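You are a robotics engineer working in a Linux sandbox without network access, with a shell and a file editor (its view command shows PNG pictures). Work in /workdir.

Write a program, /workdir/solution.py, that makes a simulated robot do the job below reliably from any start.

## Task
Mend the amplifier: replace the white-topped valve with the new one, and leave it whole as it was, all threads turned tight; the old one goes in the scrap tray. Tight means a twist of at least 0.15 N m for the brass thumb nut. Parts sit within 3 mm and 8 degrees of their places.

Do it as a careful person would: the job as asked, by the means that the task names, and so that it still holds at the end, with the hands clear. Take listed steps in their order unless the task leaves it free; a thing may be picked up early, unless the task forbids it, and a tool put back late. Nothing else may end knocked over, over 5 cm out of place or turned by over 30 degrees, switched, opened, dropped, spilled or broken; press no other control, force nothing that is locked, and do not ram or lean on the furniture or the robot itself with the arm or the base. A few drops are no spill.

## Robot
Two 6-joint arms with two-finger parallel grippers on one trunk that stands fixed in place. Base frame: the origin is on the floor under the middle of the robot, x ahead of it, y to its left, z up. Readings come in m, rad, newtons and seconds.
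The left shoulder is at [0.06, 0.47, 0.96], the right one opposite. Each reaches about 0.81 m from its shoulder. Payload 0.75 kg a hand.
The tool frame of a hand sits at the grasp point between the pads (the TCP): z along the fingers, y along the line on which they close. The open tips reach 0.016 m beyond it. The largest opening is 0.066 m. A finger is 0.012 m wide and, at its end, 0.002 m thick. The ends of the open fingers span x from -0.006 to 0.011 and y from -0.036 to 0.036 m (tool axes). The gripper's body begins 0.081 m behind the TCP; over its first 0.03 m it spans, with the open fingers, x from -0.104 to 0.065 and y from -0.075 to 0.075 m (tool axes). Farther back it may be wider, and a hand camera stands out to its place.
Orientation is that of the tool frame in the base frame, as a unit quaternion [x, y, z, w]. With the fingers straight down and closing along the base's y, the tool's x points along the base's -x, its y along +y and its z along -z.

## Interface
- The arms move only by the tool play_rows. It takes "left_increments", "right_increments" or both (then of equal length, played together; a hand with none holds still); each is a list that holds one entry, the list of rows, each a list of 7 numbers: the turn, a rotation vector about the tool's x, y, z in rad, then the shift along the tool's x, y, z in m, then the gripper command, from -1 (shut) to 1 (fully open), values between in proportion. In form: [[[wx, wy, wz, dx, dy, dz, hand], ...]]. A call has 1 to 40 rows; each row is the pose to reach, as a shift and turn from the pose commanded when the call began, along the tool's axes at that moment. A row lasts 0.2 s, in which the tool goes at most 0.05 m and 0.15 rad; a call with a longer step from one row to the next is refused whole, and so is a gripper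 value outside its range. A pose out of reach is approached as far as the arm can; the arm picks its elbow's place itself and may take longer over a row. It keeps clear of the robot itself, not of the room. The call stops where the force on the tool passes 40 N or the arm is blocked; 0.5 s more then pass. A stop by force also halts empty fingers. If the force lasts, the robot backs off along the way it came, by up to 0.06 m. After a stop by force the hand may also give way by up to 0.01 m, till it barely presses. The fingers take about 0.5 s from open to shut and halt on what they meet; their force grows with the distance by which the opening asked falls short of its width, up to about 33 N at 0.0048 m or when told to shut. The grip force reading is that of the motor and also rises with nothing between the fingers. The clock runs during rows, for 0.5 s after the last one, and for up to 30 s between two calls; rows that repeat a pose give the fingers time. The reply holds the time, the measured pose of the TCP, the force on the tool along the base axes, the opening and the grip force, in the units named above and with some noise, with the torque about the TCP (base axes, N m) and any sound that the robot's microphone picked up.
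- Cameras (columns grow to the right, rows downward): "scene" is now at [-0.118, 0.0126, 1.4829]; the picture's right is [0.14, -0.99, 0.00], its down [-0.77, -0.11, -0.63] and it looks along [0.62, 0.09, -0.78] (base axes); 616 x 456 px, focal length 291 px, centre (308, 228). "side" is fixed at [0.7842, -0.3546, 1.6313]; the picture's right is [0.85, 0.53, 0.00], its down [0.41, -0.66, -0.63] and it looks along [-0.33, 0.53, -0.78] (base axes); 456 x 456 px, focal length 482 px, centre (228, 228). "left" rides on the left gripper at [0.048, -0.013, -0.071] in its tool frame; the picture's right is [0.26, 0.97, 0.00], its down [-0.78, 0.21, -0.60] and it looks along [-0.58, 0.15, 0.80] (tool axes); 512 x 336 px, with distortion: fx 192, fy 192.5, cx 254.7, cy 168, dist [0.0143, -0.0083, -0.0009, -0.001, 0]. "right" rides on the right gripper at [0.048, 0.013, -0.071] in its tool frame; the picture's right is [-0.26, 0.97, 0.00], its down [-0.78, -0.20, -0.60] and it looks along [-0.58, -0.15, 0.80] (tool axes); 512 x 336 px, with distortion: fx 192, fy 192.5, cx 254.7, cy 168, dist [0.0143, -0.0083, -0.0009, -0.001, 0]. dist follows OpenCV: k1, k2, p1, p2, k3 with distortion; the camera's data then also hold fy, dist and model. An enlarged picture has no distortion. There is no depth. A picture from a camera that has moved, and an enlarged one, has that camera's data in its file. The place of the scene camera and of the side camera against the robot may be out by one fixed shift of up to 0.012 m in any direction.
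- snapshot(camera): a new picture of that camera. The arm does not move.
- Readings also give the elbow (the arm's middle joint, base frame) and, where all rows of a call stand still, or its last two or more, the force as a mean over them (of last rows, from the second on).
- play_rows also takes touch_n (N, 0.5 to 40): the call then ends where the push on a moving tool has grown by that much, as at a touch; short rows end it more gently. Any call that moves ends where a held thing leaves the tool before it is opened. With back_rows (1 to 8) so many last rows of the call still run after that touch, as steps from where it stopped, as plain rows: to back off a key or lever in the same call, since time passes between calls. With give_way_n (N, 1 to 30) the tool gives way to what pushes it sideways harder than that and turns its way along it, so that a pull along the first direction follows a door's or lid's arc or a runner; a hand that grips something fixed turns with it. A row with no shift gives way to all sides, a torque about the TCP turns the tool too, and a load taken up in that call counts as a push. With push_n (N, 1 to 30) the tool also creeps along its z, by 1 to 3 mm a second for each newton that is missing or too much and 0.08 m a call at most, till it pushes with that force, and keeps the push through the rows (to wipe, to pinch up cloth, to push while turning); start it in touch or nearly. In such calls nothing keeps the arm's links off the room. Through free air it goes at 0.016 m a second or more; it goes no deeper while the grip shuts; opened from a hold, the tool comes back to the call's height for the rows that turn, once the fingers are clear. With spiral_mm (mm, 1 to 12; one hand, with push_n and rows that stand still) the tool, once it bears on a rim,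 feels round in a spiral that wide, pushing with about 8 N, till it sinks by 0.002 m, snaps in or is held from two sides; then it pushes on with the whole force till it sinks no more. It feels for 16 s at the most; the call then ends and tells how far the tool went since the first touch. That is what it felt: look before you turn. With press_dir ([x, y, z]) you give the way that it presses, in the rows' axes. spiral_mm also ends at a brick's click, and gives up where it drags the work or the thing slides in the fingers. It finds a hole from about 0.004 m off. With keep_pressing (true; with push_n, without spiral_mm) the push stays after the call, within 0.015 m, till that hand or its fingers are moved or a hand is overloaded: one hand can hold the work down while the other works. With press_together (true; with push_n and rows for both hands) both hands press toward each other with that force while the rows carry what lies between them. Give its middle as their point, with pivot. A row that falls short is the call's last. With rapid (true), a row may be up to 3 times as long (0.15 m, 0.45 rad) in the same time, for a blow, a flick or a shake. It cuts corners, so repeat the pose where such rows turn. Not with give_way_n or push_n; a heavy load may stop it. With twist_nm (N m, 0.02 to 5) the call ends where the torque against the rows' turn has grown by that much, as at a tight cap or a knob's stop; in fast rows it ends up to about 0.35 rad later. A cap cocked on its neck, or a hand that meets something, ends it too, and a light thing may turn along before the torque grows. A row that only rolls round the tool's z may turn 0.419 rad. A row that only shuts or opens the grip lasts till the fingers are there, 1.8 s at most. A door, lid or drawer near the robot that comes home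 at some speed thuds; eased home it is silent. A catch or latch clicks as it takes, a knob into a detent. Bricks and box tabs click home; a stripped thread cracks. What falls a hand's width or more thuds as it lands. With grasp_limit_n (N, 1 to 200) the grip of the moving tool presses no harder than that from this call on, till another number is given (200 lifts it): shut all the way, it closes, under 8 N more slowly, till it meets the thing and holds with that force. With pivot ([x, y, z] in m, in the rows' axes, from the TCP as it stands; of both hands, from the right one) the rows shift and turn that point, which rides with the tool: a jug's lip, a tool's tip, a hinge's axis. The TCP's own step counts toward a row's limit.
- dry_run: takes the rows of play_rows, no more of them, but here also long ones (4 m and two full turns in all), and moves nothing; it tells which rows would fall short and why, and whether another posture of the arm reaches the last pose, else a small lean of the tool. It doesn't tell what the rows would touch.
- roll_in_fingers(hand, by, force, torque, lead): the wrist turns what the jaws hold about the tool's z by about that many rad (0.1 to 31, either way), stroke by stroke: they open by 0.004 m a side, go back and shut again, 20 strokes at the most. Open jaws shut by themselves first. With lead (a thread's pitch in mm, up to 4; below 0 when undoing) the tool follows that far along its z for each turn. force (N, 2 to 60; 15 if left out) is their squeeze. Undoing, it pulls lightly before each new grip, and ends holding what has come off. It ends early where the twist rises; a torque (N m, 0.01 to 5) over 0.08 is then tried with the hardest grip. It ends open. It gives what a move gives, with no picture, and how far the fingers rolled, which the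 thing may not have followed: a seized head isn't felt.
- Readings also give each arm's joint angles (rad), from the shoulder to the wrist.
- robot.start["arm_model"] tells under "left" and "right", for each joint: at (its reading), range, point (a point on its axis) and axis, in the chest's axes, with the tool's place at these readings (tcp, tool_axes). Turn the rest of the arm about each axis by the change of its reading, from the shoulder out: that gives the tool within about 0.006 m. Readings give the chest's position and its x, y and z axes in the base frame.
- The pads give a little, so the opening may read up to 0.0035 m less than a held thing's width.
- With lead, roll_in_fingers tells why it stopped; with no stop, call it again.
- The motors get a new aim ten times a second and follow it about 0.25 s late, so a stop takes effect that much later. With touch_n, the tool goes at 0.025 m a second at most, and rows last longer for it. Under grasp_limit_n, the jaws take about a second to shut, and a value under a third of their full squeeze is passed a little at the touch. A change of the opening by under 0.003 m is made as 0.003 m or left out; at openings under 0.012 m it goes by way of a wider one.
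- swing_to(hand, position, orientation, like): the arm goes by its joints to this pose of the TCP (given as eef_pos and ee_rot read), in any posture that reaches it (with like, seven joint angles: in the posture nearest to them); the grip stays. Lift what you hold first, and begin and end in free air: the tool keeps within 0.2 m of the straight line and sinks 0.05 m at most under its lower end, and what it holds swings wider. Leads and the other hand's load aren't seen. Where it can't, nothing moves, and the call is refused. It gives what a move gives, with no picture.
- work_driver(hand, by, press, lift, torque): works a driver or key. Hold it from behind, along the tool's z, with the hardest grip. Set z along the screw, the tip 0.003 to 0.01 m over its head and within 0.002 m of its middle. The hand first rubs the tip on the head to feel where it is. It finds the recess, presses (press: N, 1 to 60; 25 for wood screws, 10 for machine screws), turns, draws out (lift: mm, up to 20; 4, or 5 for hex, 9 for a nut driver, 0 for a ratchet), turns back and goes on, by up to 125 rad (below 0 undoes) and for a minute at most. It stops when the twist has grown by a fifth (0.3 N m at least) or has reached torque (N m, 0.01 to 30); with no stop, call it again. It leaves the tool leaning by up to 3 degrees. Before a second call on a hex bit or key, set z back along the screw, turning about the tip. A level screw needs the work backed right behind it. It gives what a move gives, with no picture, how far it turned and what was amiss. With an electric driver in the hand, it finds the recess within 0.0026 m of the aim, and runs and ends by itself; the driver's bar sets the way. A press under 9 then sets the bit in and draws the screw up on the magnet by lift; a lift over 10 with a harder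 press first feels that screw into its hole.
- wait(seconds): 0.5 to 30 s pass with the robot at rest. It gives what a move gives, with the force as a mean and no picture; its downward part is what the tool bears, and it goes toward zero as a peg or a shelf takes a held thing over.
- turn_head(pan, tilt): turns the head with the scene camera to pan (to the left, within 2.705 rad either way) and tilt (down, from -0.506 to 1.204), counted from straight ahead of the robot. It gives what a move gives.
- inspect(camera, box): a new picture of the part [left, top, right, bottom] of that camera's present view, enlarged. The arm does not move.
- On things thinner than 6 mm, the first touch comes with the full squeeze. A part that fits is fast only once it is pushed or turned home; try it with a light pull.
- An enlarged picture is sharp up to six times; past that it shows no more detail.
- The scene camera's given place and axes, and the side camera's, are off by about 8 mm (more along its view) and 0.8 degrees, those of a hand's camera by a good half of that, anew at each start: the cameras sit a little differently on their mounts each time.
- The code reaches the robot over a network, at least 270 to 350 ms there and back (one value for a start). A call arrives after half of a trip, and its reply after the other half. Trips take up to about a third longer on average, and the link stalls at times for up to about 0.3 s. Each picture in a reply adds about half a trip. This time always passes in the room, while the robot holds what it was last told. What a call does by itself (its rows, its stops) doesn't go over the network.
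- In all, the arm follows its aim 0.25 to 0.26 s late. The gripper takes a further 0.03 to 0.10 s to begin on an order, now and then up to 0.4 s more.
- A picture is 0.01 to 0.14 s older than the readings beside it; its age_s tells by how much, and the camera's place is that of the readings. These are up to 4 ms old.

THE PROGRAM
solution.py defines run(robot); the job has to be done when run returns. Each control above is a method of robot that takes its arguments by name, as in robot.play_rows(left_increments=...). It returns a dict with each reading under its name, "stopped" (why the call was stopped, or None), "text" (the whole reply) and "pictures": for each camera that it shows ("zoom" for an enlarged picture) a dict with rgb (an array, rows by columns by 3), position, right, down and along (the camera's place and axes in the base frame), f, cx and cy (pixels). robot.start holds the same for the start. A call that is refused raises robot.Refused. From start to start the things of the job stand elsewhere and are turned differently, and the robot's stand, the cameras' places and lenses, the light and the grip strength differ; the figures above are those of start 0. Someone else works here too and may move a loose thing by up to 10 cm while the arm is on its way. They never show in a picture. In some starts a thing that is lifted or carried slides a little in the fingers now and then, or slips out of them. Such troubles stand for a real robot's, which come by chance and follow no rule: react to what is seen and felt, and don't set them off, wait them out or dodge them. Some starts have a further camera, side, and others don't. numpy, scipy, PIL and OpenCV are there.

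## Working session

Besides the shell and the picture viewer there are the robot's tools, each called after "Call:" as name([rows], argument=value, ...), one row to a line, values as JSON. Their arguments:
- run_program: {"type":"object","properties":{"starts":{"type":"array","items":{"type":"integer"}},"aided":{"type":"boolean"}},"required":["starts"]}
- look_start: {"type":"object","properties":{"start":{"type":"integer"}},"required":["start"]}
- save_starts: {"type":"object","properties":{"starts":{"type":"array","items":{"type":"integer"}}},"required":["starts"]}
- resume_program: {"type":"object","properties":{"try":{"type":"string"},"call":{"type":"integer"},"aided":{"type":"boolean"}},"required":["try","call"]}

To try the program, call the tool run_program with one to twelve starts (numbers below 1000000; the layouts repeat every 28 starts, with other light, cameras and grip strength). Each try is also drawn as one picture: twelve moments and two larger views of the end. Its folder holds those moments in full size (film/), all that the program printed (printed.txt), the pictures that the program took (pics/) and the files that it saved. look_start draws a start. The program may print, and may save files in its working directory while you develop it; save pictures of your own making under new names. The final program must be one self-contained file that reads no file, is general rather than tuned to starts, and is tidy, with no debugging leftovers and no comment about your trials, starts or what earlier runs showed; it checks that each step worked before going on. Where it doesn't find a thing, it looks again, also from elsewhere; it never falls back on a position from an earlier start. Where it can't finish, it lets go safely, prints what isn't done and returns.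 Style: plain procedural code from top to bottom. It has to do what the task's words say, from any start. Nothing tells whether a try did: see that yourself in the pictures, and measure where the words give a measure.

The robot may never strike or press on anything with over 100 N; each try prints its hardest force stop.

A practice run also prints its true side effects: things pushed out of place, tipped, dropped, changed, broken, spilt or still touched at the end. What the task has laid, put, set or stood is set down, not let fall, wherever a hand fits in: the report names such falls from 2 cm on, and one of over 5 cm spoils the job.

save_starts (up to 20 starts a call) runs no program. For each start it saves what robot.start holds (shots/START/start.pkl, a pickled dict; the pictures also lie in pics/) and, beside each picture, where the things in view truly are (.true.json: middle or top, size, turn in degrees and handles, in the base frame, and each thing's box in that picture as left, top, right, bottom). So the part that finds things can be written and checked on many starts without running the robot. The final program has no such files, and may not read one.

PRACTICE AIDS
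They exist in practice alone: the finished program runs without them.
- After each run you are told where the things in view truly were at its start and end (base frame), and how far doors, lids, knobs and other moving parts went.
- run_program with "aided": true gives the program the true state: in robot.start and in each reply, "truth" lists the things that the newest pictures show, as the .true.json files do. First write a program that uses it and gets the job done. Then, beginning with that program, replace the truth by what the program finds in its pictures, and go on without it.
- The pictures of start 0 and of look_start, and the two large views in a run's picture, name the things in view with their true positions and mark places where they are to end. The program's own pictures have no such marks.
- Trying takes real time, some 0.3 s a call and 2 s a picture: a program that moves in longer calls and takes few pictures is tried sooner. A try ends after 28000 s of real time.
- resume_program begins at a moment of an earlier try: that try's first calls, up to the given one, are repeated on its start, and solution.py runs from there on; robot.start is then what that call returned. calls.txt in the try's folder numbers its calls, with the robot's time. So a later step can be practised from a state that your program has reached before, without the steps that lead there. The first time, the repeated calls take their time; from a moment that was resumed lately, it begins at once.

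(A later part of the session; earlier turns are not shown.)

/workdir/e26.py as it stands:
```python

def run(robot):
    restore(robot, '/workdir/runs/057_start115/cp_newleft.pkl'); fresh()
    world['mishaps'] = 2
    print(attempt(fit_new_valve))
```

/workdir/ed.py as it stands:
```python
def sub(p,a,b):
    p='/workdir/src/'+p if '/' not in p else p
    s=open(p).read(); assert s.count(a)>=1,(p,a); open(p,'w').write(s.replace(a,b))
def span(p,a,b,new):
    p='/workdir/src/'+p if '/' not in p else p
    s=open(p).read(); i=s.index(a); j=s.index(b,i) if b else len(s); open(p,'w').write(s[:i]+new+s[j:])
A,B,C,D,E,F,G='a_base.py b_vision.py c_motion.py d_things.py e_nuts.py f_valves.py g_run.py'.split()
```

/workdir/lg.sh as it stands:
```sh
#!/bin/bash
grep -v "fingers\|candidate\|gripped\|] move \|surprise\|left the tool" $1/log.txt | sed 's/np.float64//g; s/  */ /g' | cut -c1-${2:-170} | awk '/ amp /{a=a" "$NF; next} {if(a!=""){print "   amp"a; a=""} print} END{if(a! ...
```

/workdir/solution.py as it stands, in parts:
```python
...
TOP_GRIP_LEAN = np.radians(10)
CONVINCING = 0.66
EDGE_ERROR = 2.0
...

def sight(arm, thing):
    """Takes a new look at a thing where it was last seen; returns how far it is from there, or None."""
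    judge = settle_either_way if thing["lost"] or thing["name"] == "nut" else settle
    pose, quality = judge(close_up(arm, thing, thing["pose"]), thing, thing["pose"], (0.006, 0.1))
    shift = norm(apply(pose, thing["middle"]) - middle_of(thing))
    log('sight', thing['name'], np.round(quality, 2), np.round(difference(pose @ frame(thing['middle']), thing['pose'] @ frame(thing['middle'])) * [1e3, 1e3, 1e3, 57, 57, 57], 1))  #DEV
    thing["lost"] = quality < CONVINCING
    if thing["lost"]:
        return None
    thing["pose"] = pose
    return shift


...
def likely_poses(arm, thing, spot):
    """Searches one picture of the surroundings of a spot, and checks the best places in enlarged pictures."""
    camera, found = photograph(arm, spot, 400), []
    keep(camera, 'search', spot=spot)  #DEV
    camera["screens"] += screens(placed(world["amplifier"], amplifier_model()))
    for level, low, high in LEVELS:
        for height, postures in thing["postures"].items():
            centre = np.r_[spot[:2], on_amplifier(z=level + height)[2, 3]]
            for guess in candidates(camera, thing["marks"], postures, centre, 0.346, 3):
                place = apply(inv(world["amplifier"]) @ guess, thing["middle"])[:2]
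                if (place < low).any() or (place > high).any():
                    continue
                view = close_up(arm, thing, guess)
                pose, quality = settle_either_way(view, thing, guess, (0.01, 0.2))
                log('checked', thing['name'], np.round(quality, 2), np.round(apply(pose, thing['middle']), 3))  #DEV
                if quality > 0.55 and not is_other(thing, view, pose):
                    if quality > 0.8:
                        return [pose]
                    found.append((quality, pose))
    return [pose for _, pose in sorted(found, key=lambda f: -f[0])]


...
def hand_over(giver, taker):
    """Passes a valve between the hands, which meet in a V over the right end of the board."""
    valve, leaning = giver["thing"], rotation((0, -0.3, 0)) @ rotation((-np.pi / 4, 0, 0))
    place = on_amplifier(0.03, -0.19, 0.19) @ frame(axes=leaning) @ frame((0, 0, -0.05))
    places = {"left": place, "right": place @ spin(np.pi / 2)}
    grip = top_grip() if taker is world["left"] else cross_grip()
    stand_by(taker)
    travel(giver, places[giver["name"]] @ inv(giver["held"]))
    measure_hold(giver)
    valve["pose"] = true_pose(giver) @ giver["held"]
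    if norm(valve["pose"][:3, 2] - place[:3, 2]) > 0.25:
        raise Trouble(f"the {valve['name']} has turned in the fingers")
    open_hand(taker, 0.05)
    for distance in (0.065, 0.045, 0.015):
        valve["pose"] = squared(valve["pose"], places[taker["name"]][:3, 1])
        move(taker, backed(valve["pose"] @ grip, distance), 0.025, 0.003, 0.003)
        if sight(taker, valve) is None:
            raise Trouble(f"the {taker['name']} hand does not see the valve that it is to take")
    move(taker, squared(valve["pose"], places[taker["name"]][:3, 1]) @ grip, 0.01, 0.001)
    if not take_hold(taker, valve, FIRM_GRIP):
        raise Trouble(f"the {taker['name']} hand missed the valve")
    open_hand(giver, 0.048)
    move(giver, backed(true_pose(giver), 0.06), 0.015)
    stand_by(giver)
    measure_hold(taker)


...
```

Call:
resume_program(try="057_start115", call=291)

```text
start 115: the program ran to its end; ended at 578 s after 9 calls; force stops 0; side effects: va valve1 is still touched; picture: runs/064_start115/film.png
truly, at the start (base frame, m): retainer bar middle [0.33, 0.09, 0.928], turned -90.0 degrees; valve middle [0.33, 0.122, 0.882], turned -90.0 degrees; valve middle [0.503, -0.137, 0.795], turned 13.0 degrees; brass thumb nut middle [0.33, 0.175, 0.939], turned -90.0 degrees; brass thumb nut middle [0.33, 0.005, 0.939], turned -90.0 degrees; white-topped valve middle [0.33, 0.058, 0.882], turned -90.0 degrees; scrap top [0.341, -0.164, 0.796], turned 88.0 degrees; amplifier chassis middle [0.364, 0.09, 0.865], turned -90.0 degrees; scrap tray middle [0.341, -0.164, 0.807], turned 88.0 degrees; service work board middle [0.36, 0.08, 0.793], turned -90.0 degrees; lithium cell middle [0.55, -0.28, 0.819], turned -10.0 degrees; cavity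 cover middle [0.653, 0.14, 0.932], turned -90.0 degrees; yellow guitar plug middle [0.559, -0.175, 0.787], turned 64.0 degrees; job sheet middle [0.35, -0.415, 0.781], its own corners [[0.265, -0.382, 0.78], [0.291, -0.484, 0.781], [0.434, -0.448, 0.78], [0.409, -0.346, 0.78]], 100% lying open
truly, at the end (base frame, m): retainer bar middle [0.373, 0.288, 0.81], turned -1.0 degrees; valve middle [0.33, 0.122, 0.882], turned -90.0 degrees; valve middle [0.367, -0.101, 0.974], turned 12.0 degrees; brass thumb nut middle [0.427, 0.286, 0.799], turned -112.0 degrees; brass thumb nut middle [0.315, 0.287, 0.799], turned -113.0 degrees; white-topped valve middle [0.338, -0.16, 0.811], turned -1.0 degrees; scrap top [0.341, -0.164, 0.796], turned 88.0 degrees; scrap tray middle [0.341, -0.164, 0.807], turned 88.0 degrees; amplifier chassis middle [0.364, 0.09, 0.865], turned -90.0 degrees; service work board middle [0.36, 0.08, 0.793], turned -90.0 degrees; yellow guitar plug middle [0.559, -0.175, 0.787], turned 64.0 degrees; lithium cell middle [0.55, -0.28, 0.819], turned -10.0 degrees; lithium cell middle [0.55, -0.34, 0.819], turned 30.0 degrees; job sheet middle [0.35, -0.415, 0.781], its own corners [[0.265, -0.382, 0.78], [0.291, -0.484, 0.781], [0.434, -0.448, 0.78], [0.409, -0.346, 0.78]], 100% lying open; cavity cover middle [0.653, 0.14, 0.932], turned -90.0 degrees; guitar blend knob middle [0.623, 0.162, 0.889], turned to 300.0 degrees (shut 0.0, open 300.0)
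truly, parts that move: case carrying handle turns from 0 (shut) to 90 (open) degrees: 0 at the start, 0 to 0 on the way, 0 at the end; guitar blend knob turns from 0 (shut) to 300 (open) degrees: 300 at the start, 300 to 300 on the way, 300 at the end
the right hand does not see the valve that it is to take
```

```bash
cd /workdir; ./lg.sh runs/064_start115 230; ls runs/064_start115 runs/064_start115/pics | tail -40; ./lg.sh runs/057_start115 200 | sed -n '112,124p;150,162p'
```

```text
[293 t558] hold new valve 0.86 [-0. -0. -0.1 0.8 0. 4.4] at [13.8 0.8 68.7] [-0.173 -0.02 -0.985]
[296 t566] sight new valve 0.75 [ 4.7 -4.3 3.5 -0.5 1.2 0.3]
[298 t572] sight new valve 0.67 [ 0.6 0.2 0.6 -2. 1.7 0.7]
[300 t577] sight new valve 0.65 [-0.2 0. 0.9 2.2 -1.9 -0.6]
[300 t577] TROUBLE fit_new_valve the right hand does not see the valve that it is to take
runs/064_start115:
calls.txt
f0293_001.jpg
f0296_002.jpg
f0298_003.jpg
f0300_004.jpg
film
film.png
k0293_newvalve.pkl
k0296_newvalve.pkl
k0298_newvalve.pkl
k0300_newvalve.pkl
log.txt
pics
printed.txt
solution.py

runs/064_start115/pics:
337_zoom.json
337_zoom.png
339_zoom.json
339_zoom.png
343_zoom.json
343_zoom.png
345_zoom.json
345_zoom.png
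347_zoom.json
347_zoom.png
[331 t612] sight bar 1.0 [-0.1 -0.2 -0.2 -0.2 -0. -0. ]
[337 t619] lags (no touch) -1.4(1.4,-0.1) -1.2(0.7,-0.6) -0.6(-0.3,-0.4) 0.2(-0.5,0.4) 0.6(-1.1,0.6)
[338 t621] took bar 0.0353
[340 t623] hold bar 0.99 [ 0.9 -1. -1. -0.2 0.2 -0.1] at [ 4.2 -0.2 -2.9] [-0.001 0.001 -1. ]
   amp 0.94 0.94
[347 t634] hold bar 0.97 [ 0.1 0. 0.1 -0.3 -0.2 0. ] at [ 4.2 -0.2 -2.8] [ 0.002 -0.005 -1. ]
[361 t652] lags 0.0(0.0,0.3) 0.1(0.0,-0.3) 0.1(-0.3,0.2) -0.4(-0.3,-0.1) -0.0(-0.5,0.3) 0.4(-0.3,0.4) -0.4(0.1,0.5) 1.1(0.3,0.2) -0.3(0.4,0.3) -0.4(0.0,0.5) 0.9(0.3,0.3) 3.0(0.3,0.3) 5.3(0.2,0.4) [2.1
[362 t652] hold bar 0.96 [-0.1 -0. -0.5 0.7 0.5 -0.1] at [ 4.1 -0.2 -3.3] [-0.006 0.007 -1. ]
[362 t652] bar [-0.2 -0.5 0.2 0.4 0.8 0.2]
[365 t657] CHECKPOINT put_on_the_bar
[365 t657] STEP put on the right nut
[365 t657] chose 0.0 lean 1.0 yaw 0.0 crowding {}
[370 t665] sight nut 0.95 [ 0.1 -1.2 -0.5 -0.1 -0.1 0.2]
[535 t931] hold nut 0.9 [ 0.3 0. -0.5 0. 0.2 -0.4] at [2.3 0.1 5.4] [-0.116 0.001 -0.993]
[535 t931] lean on nut [7. 0.]
   amp 0.97 0.92
[541 t940] hold nut 0.89 [ 0.3 -0. 2.6 0. 0.3 -1. ] at [2.6 0.1 8. ] [-0.12 0.003 -0.993]
[549 t951] lags 1.4(0.1,-0.6) -0.2(-0.3,0.1) -0.2(0.8,0.6) 1.2(0.1,0.6) 3.5(-0.0,0.6) 5.9(-0.1,0.7) [-0.8, -2.6, 18.8]
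[549 t951] on stud [ 0.1 -0.7 6.3]
[553 t961] comes along? 23.0 0.0
[553 t961] CHECKPOINT started1
[584 t1036] CHECKPOINT rundown1
[603 t1062] free 38/34/1 32/34/7 26/34/8 19/34/12 13/34/11 8/34/6 1/34/7 -5/34/6 -11/34/5 -17/34/1 -23/34/3 -29/34/4 -36/34/2 -42/34/7 -48/34/7
[621 t1087] free -51/38/5 -57/38/10 -64/38/0 -70/38/7 -77/38/2 -84/38/5 -90/38/10 -96/38/8 -103/38/2 -109/38/10 -115/38/15 -120/38/28 -124/38/33 -124/38/22 -125/38/14
[633 t1104] firm -125/34/1 -125/27/10 -125/24/20 -127/24/39 -131/24/45 -134/24/58 -137/27/51 -137/31/44 -137/34/38
   amp 0.86 0.87
```

```bash
cd /workdir; cp final_064.py solution.py; python3 mont.py m.png 2 0.9 runs/064_start115/f0296_002.jpg runs/064_start115/f0298_003.jpg runs/064_start115/f0300_004.jpg runs/064_start115/pics/347_zoom.png; grep -h "sight old valve" runs/05[157]*/log.txt | head -60 | awk '{printf "%s ", $6}'; sed -n '/^OLD_VALVE\|^NEW_VALVE\|^VALVE_/,+4p' src/a_base.py | tail -22
```

```text
0.84 0.82 0.82 0.85 0.86 0.85 0.85 0.85 0.79 0.86 0.83 0.88 0.85 0.83 0.83 0.92 0.79 0.74 0.81 0.84 0.78 0.8 0.76 0.85 0.78 0.81 0.74 0.86 0.83 0.85 0.86 0.81 0.8 0.82 0.8 0.82 0.86 0.83 0.81 0.85 0.88 0.83 0.84 0.83 0.77 0.83 0.86 0.89 0.85 0.78 0.81 0.85 0.81 0.84 0.79 0.86 0.85 0.83 0.86 VALVE_SEAT = 0.055
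SOCKET_TOP = 0.0663
BAR_TOP = 0.152
STUD_Y, STUD_LENGTH = 0.085, 0.015
SOCKET_Y = 0.032
VALVE_LENGTH = 0.094
VALVE_RADIUS = 0.015
TRAY_DEPTH = 0.026
THREAD = 0.006
PITCH = 0.001
VALVE_ENDS = [part(lathe([(0.0156, 0.0134), (0.0156, 0.0281)]), weight=2),
              part(lathe([(0.01425, 0.0703), (0.01425, 0.0825), (0.0135, 0.086), (0.0125, 0.0885), (0.0099, 0.091),
                          (0.005, 0.0931), (0.001, 0.0938)])),
              part(lathe([(0.002, 0.0012), (0.0036, 0.003), (0.0036, 0.0134)]), weight=0.3)]
OLD_VALVE = VALVE_ENDS + [part(lathe([(0.0141, 0.0281), (0.0141, 0.0703)]), weight=0.2)]
NEW_VALVE = VALVE_ENDS + [*(part(lathe([(0.01226, z - 0.0005), (0.01226, z + 0.0005)]), BRIGHT)
                            for z in (0.0341, 0.0659)),
                          part(lathe([(0.0078, 0.0341), (0.0078, 0.0659)]), weight=0.3)]
TRAY = [part(slab((-0.065, 0.065), (-0.0375, 0.0375), [0], 0.008), solid=False),
        part(slab((-0.0624, 0.0624), (-0.0349, 0.0349), [0], 0.006), solid=False, weight=0.5),
```

View /workdir/m.png

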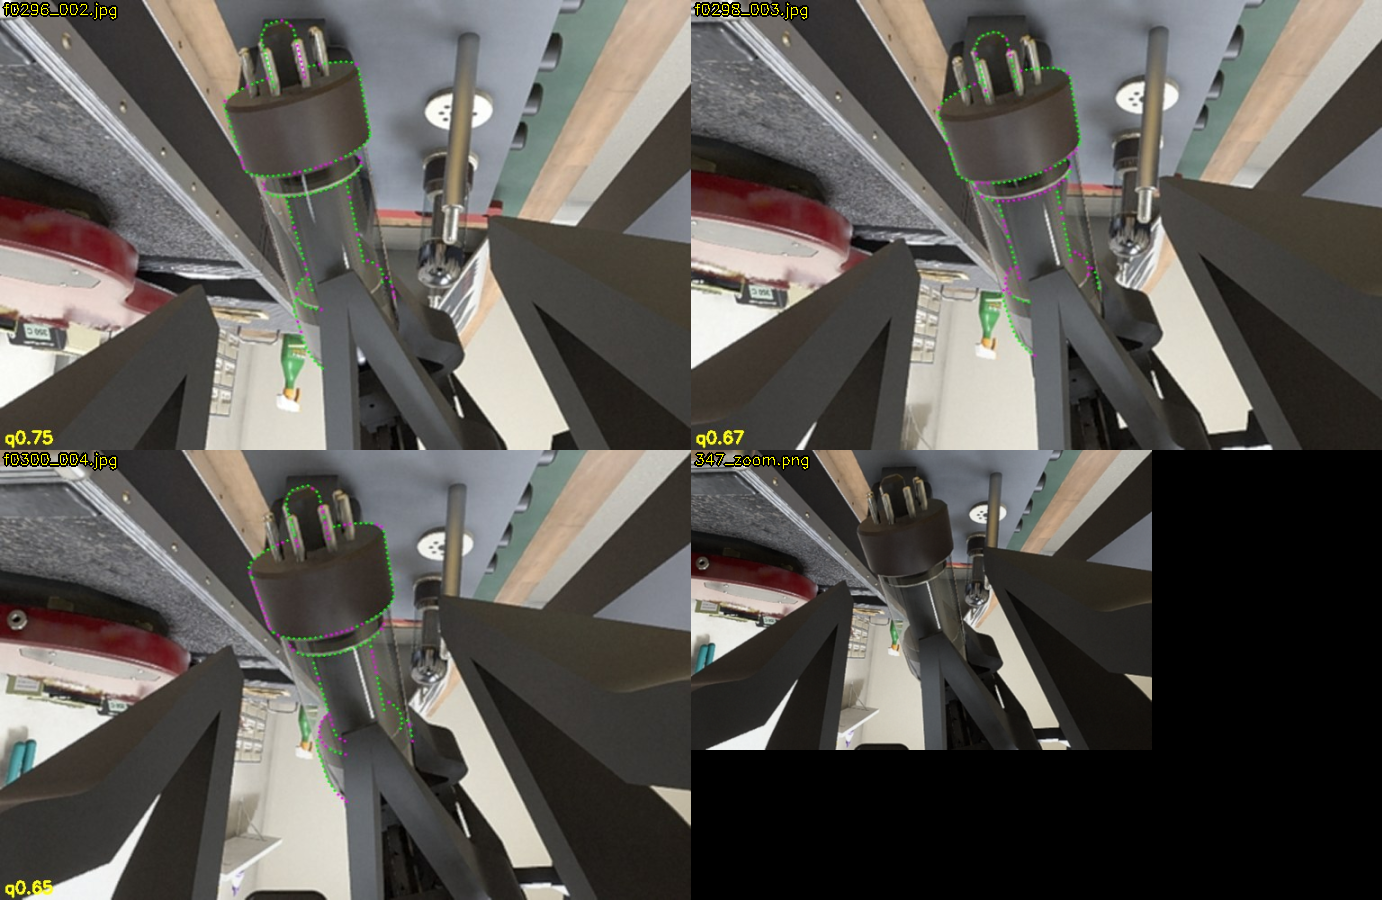

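```bash
cd /workdir; cat > ed63.py <<'EOF'
from ed import *
sub(D, 'def sight(arm, thing):', 'def sight(arm, thing, enough=CONVINCING):')
sub(D, 'thing["lost"] = quality < CONVINCING', 'thing["lost"] = quality < enough')
sub(F, 'if sight(taker, valve) is None:', 'if sight(taker, valve, PLAUSIBLE) is None:')
sub(A, 'CONVINCING = 0.66', 'PLAUSIBLE, CONVINCING = 0.55, 0.66')
sub(D, 'if quality > 0.55 and not is_other', 'if quality > PLAUSIBLE and not is_other')
EOF
python3 ed63.py && python3 build.py final && python3 -c "import solution" && diff final_064.py solution.py && echo NOCHANGE; cp solution.py final_065.py; rm -rf src_065; cp -r src src_065; python3 build.py e26.py; grep -c PLAUSIBLE solution.py
```

```text
27c27
< CONVINCING = 0.66
---
> PLAUSIBLE, CONVINCING = 0.55, 0.66
1046c1046
< def sight(arm, thing):
---
> def sight(arm, thing, enough=CONVINCING):
1051c1051
<     thing["lost"] = quality < CONVINCING
---
>     thing["lost"] = quality < enough
1091c1091
<                 if quality > 0.55 and not is_other(thing, view, pose):
---
>                 if quality > PLAUSIBLE and not is_other(thing, view, pose):
1683c1683
<         if sight(taker, valve) is None:
---
>         if sight(taker, valve, PLAUSIBLE) is None:
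3
```

Call:
resume_program(try="057_start115", call=291)

```text
start 115: the program ran to its end; ended at 676 s after 64 calls; force stops 0; side effects: none; picture: runs/065_start115/film.png
truly, at the start (base frame, m): retainer bar middle [0.33, 0.09, 0.928], turned -90.0 degrees; valve middle [0.33, 0.122, 0.882], turned -90.0 degrees; valve middle [0.503, -0.137, 0.795], turned 13.0 degrees; brass thumb nut middle [0.33, 0.175, 0.939], turned -90.0 degrees; brass thumb nut middle [0.33, 0.005, 0.939], turned -90.0 degrees; white-topped valve middle [0.33, 0.058, 0.882], turned -90.0 degrees; scrap top [0.341, -0.164, 0.796], turned 88.0 degrees; amplifier chassis middle [0.364, 0.09, 0.865], turned -90.0 degrees; scrap tray middle [0.341, -0.164, 0.807], turned 88.0 degrees; service work board middle [0.36, 0.08, 0.793], turned -90.0 degrees; lithium cell middle [0.55, -0.28, 0.819], turned -10.0 degrees; cavity cover middle [0.653, 0.14, 0.932], turned -90.0 degrees; yellow guitar plug middle [0.559, -0.175, 0.787], turned 64.0 degrees; job sheet middle [0.35, -0.415, 0.781], its own corners [[0.265, -0.382, 0.78], [0.291, -0.484, 0.781], [0.434, -0.448, 0.78], [0.409, -0.346, 0.78]], 100% lying open
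truly, at the end (base frame, m): retainer bar middle [0.373, 0.288, 0.81], turned -1.0 degrees; valve middle [0.33, 0.122, 0.882], turned -90.0 degrees; valve middle [0.33, 0.058, 0.882], turned -74.0 degrees; white-topped valve middle [0.338, -0.16, 0.811], turned -1.0 degrees; scrap top [0.341, -0.164, 0.796], turned 88.0 degrees; amplifier chassis middle [0.364, 0.09, 0.865], turned -90.0 degrees; service work board middle [0.36, 0.08, 0.793], turned -90.0 degrees; scrap tray middle [0.341, -0.164, 0.807], turned 88.0 degrees; cavity cover middle [0.653, 0.14, 0.932], turned -90.0 degrees; job sheet middle [0.35, -0.415, 0.781], its own corners [[0.265, -0.382, 0.78], [0.291, -0.484, 0.781], [0.434, -0.448, 0.78], [0.409, -0.346, 0.78]], 100% lying open; lithium cell middle [0.55, -0.28, 0.819], turned -10.0 degrees; lithium cell middle [0.55, -0.34, 0.819], turned 30.0 degrees; yellow guitar plug middle [0.559, -0.175, 0.787], turned 64.0 degrees; mixing cup middle [0.52, -0.45, 0.808], turned -90.0 degrees; truss rod wrench middle [0.551, 0.429, 0.8], turned -8.0 degrees
truly, parts that move: case carrying handle turns from 0 (shut) to 90 (open) degrees: 0 at the start, 0 to 0 on the way, 0 at the end; guitar blend knob turns from 0 (shut) to 300 (open) degrees: 300 at the start, 300 to 300 on the way, 300 at the end; guitar tone knob turns from 0 (shut) to 300 (open) degrees: 300 at the start, 300 to 300 on the way, 300 at the end
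None
```

```bash
cd /workdir; cp final_065.py solution.py; ./lg.sh runs/065_start115 170 | grep -v "^   amp" | sed 's/([-0-9.]*,[-0-9.]*)//g'
```

```text
[293 t558] hold new valve 0.87 [-0. -0. -0.1 -0.7 -0.1 -4.2] at [13.8 0.8 68.7] [-0.173 -0.02 -0.985]
[296 t566] sight new valve 0.76 [ 4.4 -4.4 3.6 -1. 3. 2.1]
[298 t571] sight new valve 0.72 [ 0.4 -0.4 0.6 0.3 -1.7 -1.5]
[300 t577] sight new valve 0.71 [ 0.2 -0.6 0.8 1. -2.8 -2.3]
[302 t585] took new valve 0.0297
[306 t591] hold new valve 0.76 [-1.1 0.5 0.4 -0.1 0.5 -0.9] at [38. -0.3 5.6] [-1. 0.02 0.006]
[306 t591] CHECKPOINT newright
[308 t598] hold new valve 0.74 [-0.1 -0. -0.1 0.3 0.7 -0.1] at [37.9 -0.4 4.9] [-1. 0.021 0.017]
[312 t609] sight new valve 0.87 [-4. 1.7 -1.4 -0.4 1.1 2.4]
[314 t613] sight new valve 0.89 [ 0.1 -0.6 -0.8 -0.4 1.5 1.1]
[316 t618] sight new valve 0.92 [-0.3 0.1 -0.7 0.2 -1. -0.9]
[320 t624] took new valve 0.0273
[324 t632] hold new valve 0.86 [ 1.2 -0. 0.6 -1.9 -1.1 -0.4] at [11.4 1.3 68.6] [-0.147 -0.029 -0.989]
[324 t632] CHECKPOINT newleft
[333 t644] hold new valve 0.89 [-0.2 0. 0.3 0.2 0.1 0. ] at [11.4 1.2 68.9] [-0.149 -0.026 -0.988]
[333 t644] valve at [ 0.2 -0.4 20.6 0.3 0. 0.1] []
[343 t658] lags -1.0 -0.7 -0.7 -0.1 0.1 0.5 0.5 0.8 3.1 5.4 [5.8, -9.7, 
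[345 t658] hold new valve 0.87 [ 0.3 0.1 -0.1 0.2 1.2 0.1] at [12.6 1.1 68.7] [-0.17 -0.023 -0.985]
[345 t658] valve at [ 0. -0.8 1.8 0.4 -0. 0. ] []
[347 t663] pressed 12 [5.2, -5.6, 10.9] 
[349 t666] SAID left None :: heard: snap
[349 t666] pressed 26 [13.9, -17.4, 27.5] snap
[352 t667] hold new valve 0.87 [-0.1 -0. -0. 1. -0.1 5.2] at [12.4 1. 68.7] [-0.166 -0.021 -0.986]
[352 t667] valve at [ 0.2 -0.7 0.9 -0.2 -0.1 -0.7] []
```

Call:
run_program(starts=[150,155,160,165])

```text
start 150: the program ran to its end; ended at 1808 s after 996 calls; force stops 0; side effects: none; picture: runs/066_start150/film.png
truly, at the start (base frame, m): retainer bar middle [0.48, 0.14, 0.928], turned -90.0 degrees; valve middle [0.48, 0.172, 0.882], turned -90.0 degrees; valve middle [0.547, -0.113, 0.807], turned -43.0 degrees; brass thumb nut middle [0.48, 0.225, 0.939], turned -90.0 degrees; brass thumb nut middle [0.48, 0.055, 0.939], turned -90.0 degrees; white-topped valve middle [0.48, 0.108, 0.882], turned -90.0 degrees; scrap top [0.45, -0.07, 0.796], turned -90.0 degrees; scrap tray middle [0.45, -0.07, 0.807], turned -90.0 degrees; amplifier chassis middle [0.514, 0.14, 0.865], turned -90.0 degrees; service work board middle [0.51, 0.13, 0.793], turned -90.0 degrees
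truly, at the end (base frame, m): retainer bar middle [0.48, 0.14, 0.928], turned -89.0 degrees; valve middle [0.48, 0.171, 0.882], turned -90.0 degrees; valve middle [0.48, 0.107, 0.882], turned 151.0 degrees; brass thumb nut middle [0.48, 0.224, 0.939], turned -164.0 degrees; brass thumb nut middle [0.48, 0.054, 0.939], turned 159.0 degrees; white-topped valve middle [0.451, -0.066, 0.812], turned -3.0 degrees; scrap top [0.451, -0.071, 0.796], turned -90.0 degrees; job sheet middle [0.5, -0.365, 0.781], its own corners [[0.416, -0.332, 0.78], [0.441, -0.434, 0.781], [0.584, -0.398, 0.78], [0.559, -0.296, 0.78]], 100% lying open; amplifier chassis middle [0.514, 0.139, 0.865], turned -90.0 degrees; scrap tray middle [0.451, -0.071, 0.807], turned -90.0 degrees; service work board middle [0.511, 0.13, 0.793], turned -90.0 degrees
truly, parts that move: guitar blend knob turns from 0 (shut) to 300 (open) degrees: 300 at the start, 300 to 300 on the way, 300 at the end; case carrying handle turns from 0 (shut) to 90 (open) degrees: 0 at the start, 0 to 0 on the way, 0 at the end; guitar tone knob turns from 0 (shut) to 300 (open) degrees: 300 at the start, 300 to 300 on the way, 300 at the end; test button slides from 0 (shut) to 2 (open) mm: -0 at the start, -0 to -0 on the way, -0 at the end
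The right nut stands firm against 0.30 N m.
The left nut stands firm against 0.44 N m.
The right nut stands firm against 0.35 N m.
The left nut stands firm against 0.48 N m.
The amplifier is mended.

start 155: the program ran to its end; ended at 1303 s after 729 calls; force stops 0; side effects: none; picture: runs/066_start155/film.png
truly, at the start (base frame, m): retainer bar middle [0.38, 0.14, 0.928], turned -90.0 degrees; valve middle [0.38, 0.172, 0.882], turned -90.0 degrees; valve middle [0.399, -0.091, 0.807], turned -76.0 degrees; brass thumb nut middle [0.38, 0.225, 0.939], turned -90.0 degrees; brass thumb nut middle [0.38, 0.055, 0.939], turned -90.0 degrees; white-topped valve middle [0.38, 0.108, 0.882], turned -90.0 degrees; scrap top [0.535, -0.1, 0.793], turned -93.0 degrees; amplifier chassis middle [0.414, 0.14, 0.865], turned -90.0 degrees; service work board middle [0.41, 0.13, 0.793], turned -90.0 degrees; scrap tray middle [0.537, -0.1, 0.804], turned -93.0 degrees; cavity cover middle [0.703, 0.19, 0.932], turned -90.0 degrees
truly, at the end (base frame, m): retainer bar middle [0.38, 0.141, 0.928], turned -91.0 degrees; valve middle [0.38, 0.172, 0.882], turned -90.0 degrees; valve middle [0.38, 0.108, 0.882], turned 135.0 degrees; brass thumb nut middle [0.381, 0.225, 0.939], turned -171.0 degrees; brass thumb nut middle [0.38, 0.055, 0.939], turned 168.0 degrees; white-topped valve middle [0.56, -0.1, 0.802], turned -4.0 degrees; scrap top [0.538, -0.102, 0.792], turned -90.0 degrees; amplifier chassis middle [0.414, 0.14, 0.865], turned -90.0 degrees; job sheet middle [0.4, -0.365, 0.781], its own corners [[0.316, -0.332, 0.78], [0.341, -0.434, 0.781], [0.484, -0.398, 0.78], [0.459, -0.296, 0.78]], 100% lying open; service work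 board middle [0.41, 0.13, 0.793], turned -90.0 degrees; lithium cell middle [0.6, -0.29, 0.819], turned 30.0 degrees; mixing cup middle [0.57, -0.4, 0.808], turned -90.0 degrees; lithium cell middle [0.6, -0.23, 0.819], turned -10.0 degrees; amplifier leaflet middle [0.41, 0.646, 0.913], turned -85.0 degrees; scrap tray middle [0.54, -0.102, 0.803], turned -90.0 degrees
truly, parts that move: guitar blend knob turns from 0 (shut) to 300 (open) degrees: 300 at the start, 300 to 300 on the way, 300 at the end; guitar tone knob turns from 0 (shut) to 300 (open) degrees: 300 at the start, 300 to 300 on the way, 300 at the end; case carrying handle turns from 0 (shut) to 90 (open) degrees: 0 at the start, 0 to 0 on the way, 0 at the end
fit the new valve: the new valve has turned in the fingers
fit the new valve: the left hand does not see the valve that it is to take
fit the new valve: the left hand does not see the valve that it is to take
The right nut stands firm against 0.53 N m.
The left nut stands firm against 0.41 N m.
The right nut stands firm against 0.51 N m.
The left nut stands firm against 0.39 N m.
The amplifier is mended.

start 160: the program ran to its end; ended at 1174 s after 669 calls; force stops 0; side effects: none; picture: runs/066_start160/film.png
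truly, at the start (base frame, m): retainer bar middle [0.33, 0.09, 0.928], turned -90.0 degrees; valve middle [0.33, 0.122, 0.882], turned -90.0 degrees; valve middle [0.421, -0.22, 0.795], turned -90.0 degrees; brass thumb nut middle [0.33, 0.175, 0.939], turned -90.0 degrees; brass thumb nut middle [0.33, 0.005, 0.939], turned -90.0 degrees; white-topped valve middle [0.33, 0.058, 0.882], turned -90.0 degrees; scrap top [0.323, -0.16, 0.796], turned -92.0 degrees; amplifier chassis middle [0.364, 0.09, 0.865], turned -90.0 degrees; scrap tray middle [0.323, -0.16, 0.807], turned -92.0 degrees; service work board middle [0.36, 0.08, 0.793], turned -90.0 degrees; cavity cover middle [0.653, 0.14, 0.932], turned -90.0 degrees; lithium cell middle [0.55, -0.28, 0.819], turned -10.0 degrees; yellow guitar plug middle [0.559, -0.175, 0.787], turned 62.0 degrees; truss rod wrench middle [0.551, 0.429, 0.8], turned -8.0 degrees
truly, at the end (base frame, m): retainer bar middle [0.331, 0.09, 0.928], turned -90.0 degrees; valve middle [0.33, 0.122, 0.882], turned -90.0 degrees; valve middle [0.33, 0.058, 0.882], turned 74.0 degrees; brass thumb nut middle [0.33, 0.175, 0.939], turned 175.0 degrees; brass thumb nut middle [0.33, 0.005, 0.939], turned -152.0 degrees; white-topped valve middle [0.32, -0.157, 0.812], turned -1.0 degrees; scrap top [0.324, -0.16, 0.796], turned -91.0 degrees; scrap tray middle [0.324, -0.16, 0.807], turned -91.0 degrees; job sheet middle [0.35, -0.415, 0.781], its own corners [[0.265, -0.382, 0.78], [0.291, -0.484, 0.781], [0.434, -0.448, 0.78], [0.409, -0.346, 0.78]], 100% lying open; amplifier chassis middle [0.364, 0.09, 0.865], turned -90.0 degrees; lithium cell middle [0.55, -0.28, 0.819], turned -10.0 degrees; lithium cell middle [0.55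, -0.34, 0.819], turned 30.0 degrees; service work board middle [0.36, 0.08, 0.793], turned -90.0 degrees; mixing cup middle [0.52, -0.45, 0.808], turned -90.0 degrees; truss rod wrench middle [0.551, 0.429, 0.8], turned -8.0 degrees; amplifier leaflet middle [0.382, 0.633, 0.913], turned -91.0 degrees
truly, parts that move: guitar blend knob turns from 0 (shut) to 300 (open) degrees: 300 at the start, 300 to 300 on the way, 300 at the end; guitar tone knob turns from 0 (shut) to 300 (open) degrees: 300 at the start, 300 to 300 on the way, 300 at the end
The right nut stands firm against 0.45 N m.
The left nut stands firm against 0.39 N m.
The right nut stands firm against 0.39 N m.
The left nut stands firm against 0.43 N m.
The amplifier is mended.

start 165: the program ran to its end; ended at 1715 s after 932 calls; force stops 1, the hardest at 40 N; side effects: none; picture: runs/066_start165/film.png
truly, at the start (base frame, m): retainer bar middle [0.48, 0.14, 0.928], turned -90.0 degrees; valve middle [0.48, 0.172, 0.882], turned -90.0 degrees; valve middle [0.567, -0.192, 0.796], turned 54.0 degrees; brass thumb nut middle [0.48, 0.225, 0.939], turned -90.0 degrees; brass thumb nut middle [0.48, 0.055, 0.939], turned -90.0 degrees; white-topped valve middle [0.48, 0.108, 0.882], turned -90.0 degrees; scrap top [0.45, -0.07, 0.796], turned -90.0 degrees; scrap tray middle [0.45, -0.07, 0.807], turned -90.0 degrees; amplifier chassis middle [0.514, 0.14, 0.865], turned -90.0 degrees; service work board middle [0.51, 0.13, 0.793], turned -90.0 degrees
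truly, at the end (base frame, m): retainer bar middle [0.478, 0.14, 0.928], turned -90.0 degrees; valve middle [0.479, 0.172, 0.882], turned -90.0 degrees; valve middle [0.479, 0.108, 0.882], turned -14.0 degrees; brass thumb nut middle [0.479, 0.225, 0.939], turned -164.0 degrees; brass thumb nut middle [0.479, 0.055, 0.939], turned -85.0 degrees; white-topped valve middle [0.453, -0.07, 0.811], turned 180.0 degrees; scrap top [0.45, -0.07, 0.796], turned -90.0 degrees; job sheet middle [0.5, -0.365, 0.781], its own corners [[0.415, -0.332, 0.78], [0.441, -0.434, 0.781], [0.584, -0.398, 0.78], [0.559, -0.296, 0.78]], 100% lying open; amplifier chassis middle [0.513, 0.14, 0.865], turned -90.0 degrees; scrap tray middle [0.45, -0.07, 0.807], turned -90.0 degrees; service work board middle [0.51, 0.13, 0.793], turned -90.0 degrees
truly, parts that move: guitar blend knob turns from 0 (shut) to 300 (open) degrees: 300 at the start, 300 to 300 on the way, 300 at the end; guitar tone knob turns from 0 (shut) to 300 (open) degrees: 300 at the start, 300 to 300 on the way, 300 at the end; case carrying handle turns from 0 (shut) to 90 (open) degrees: 0 at the start, 0 to 0 on the way, 0 at the end
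The right nut stands firm against 0.21 N m.
The left nut stands firm against 0.44 N m.
The right nut stands firm against 0.33 N m.
The left nut stands firm against 0.52 N m.
The amplifier is mended.
```

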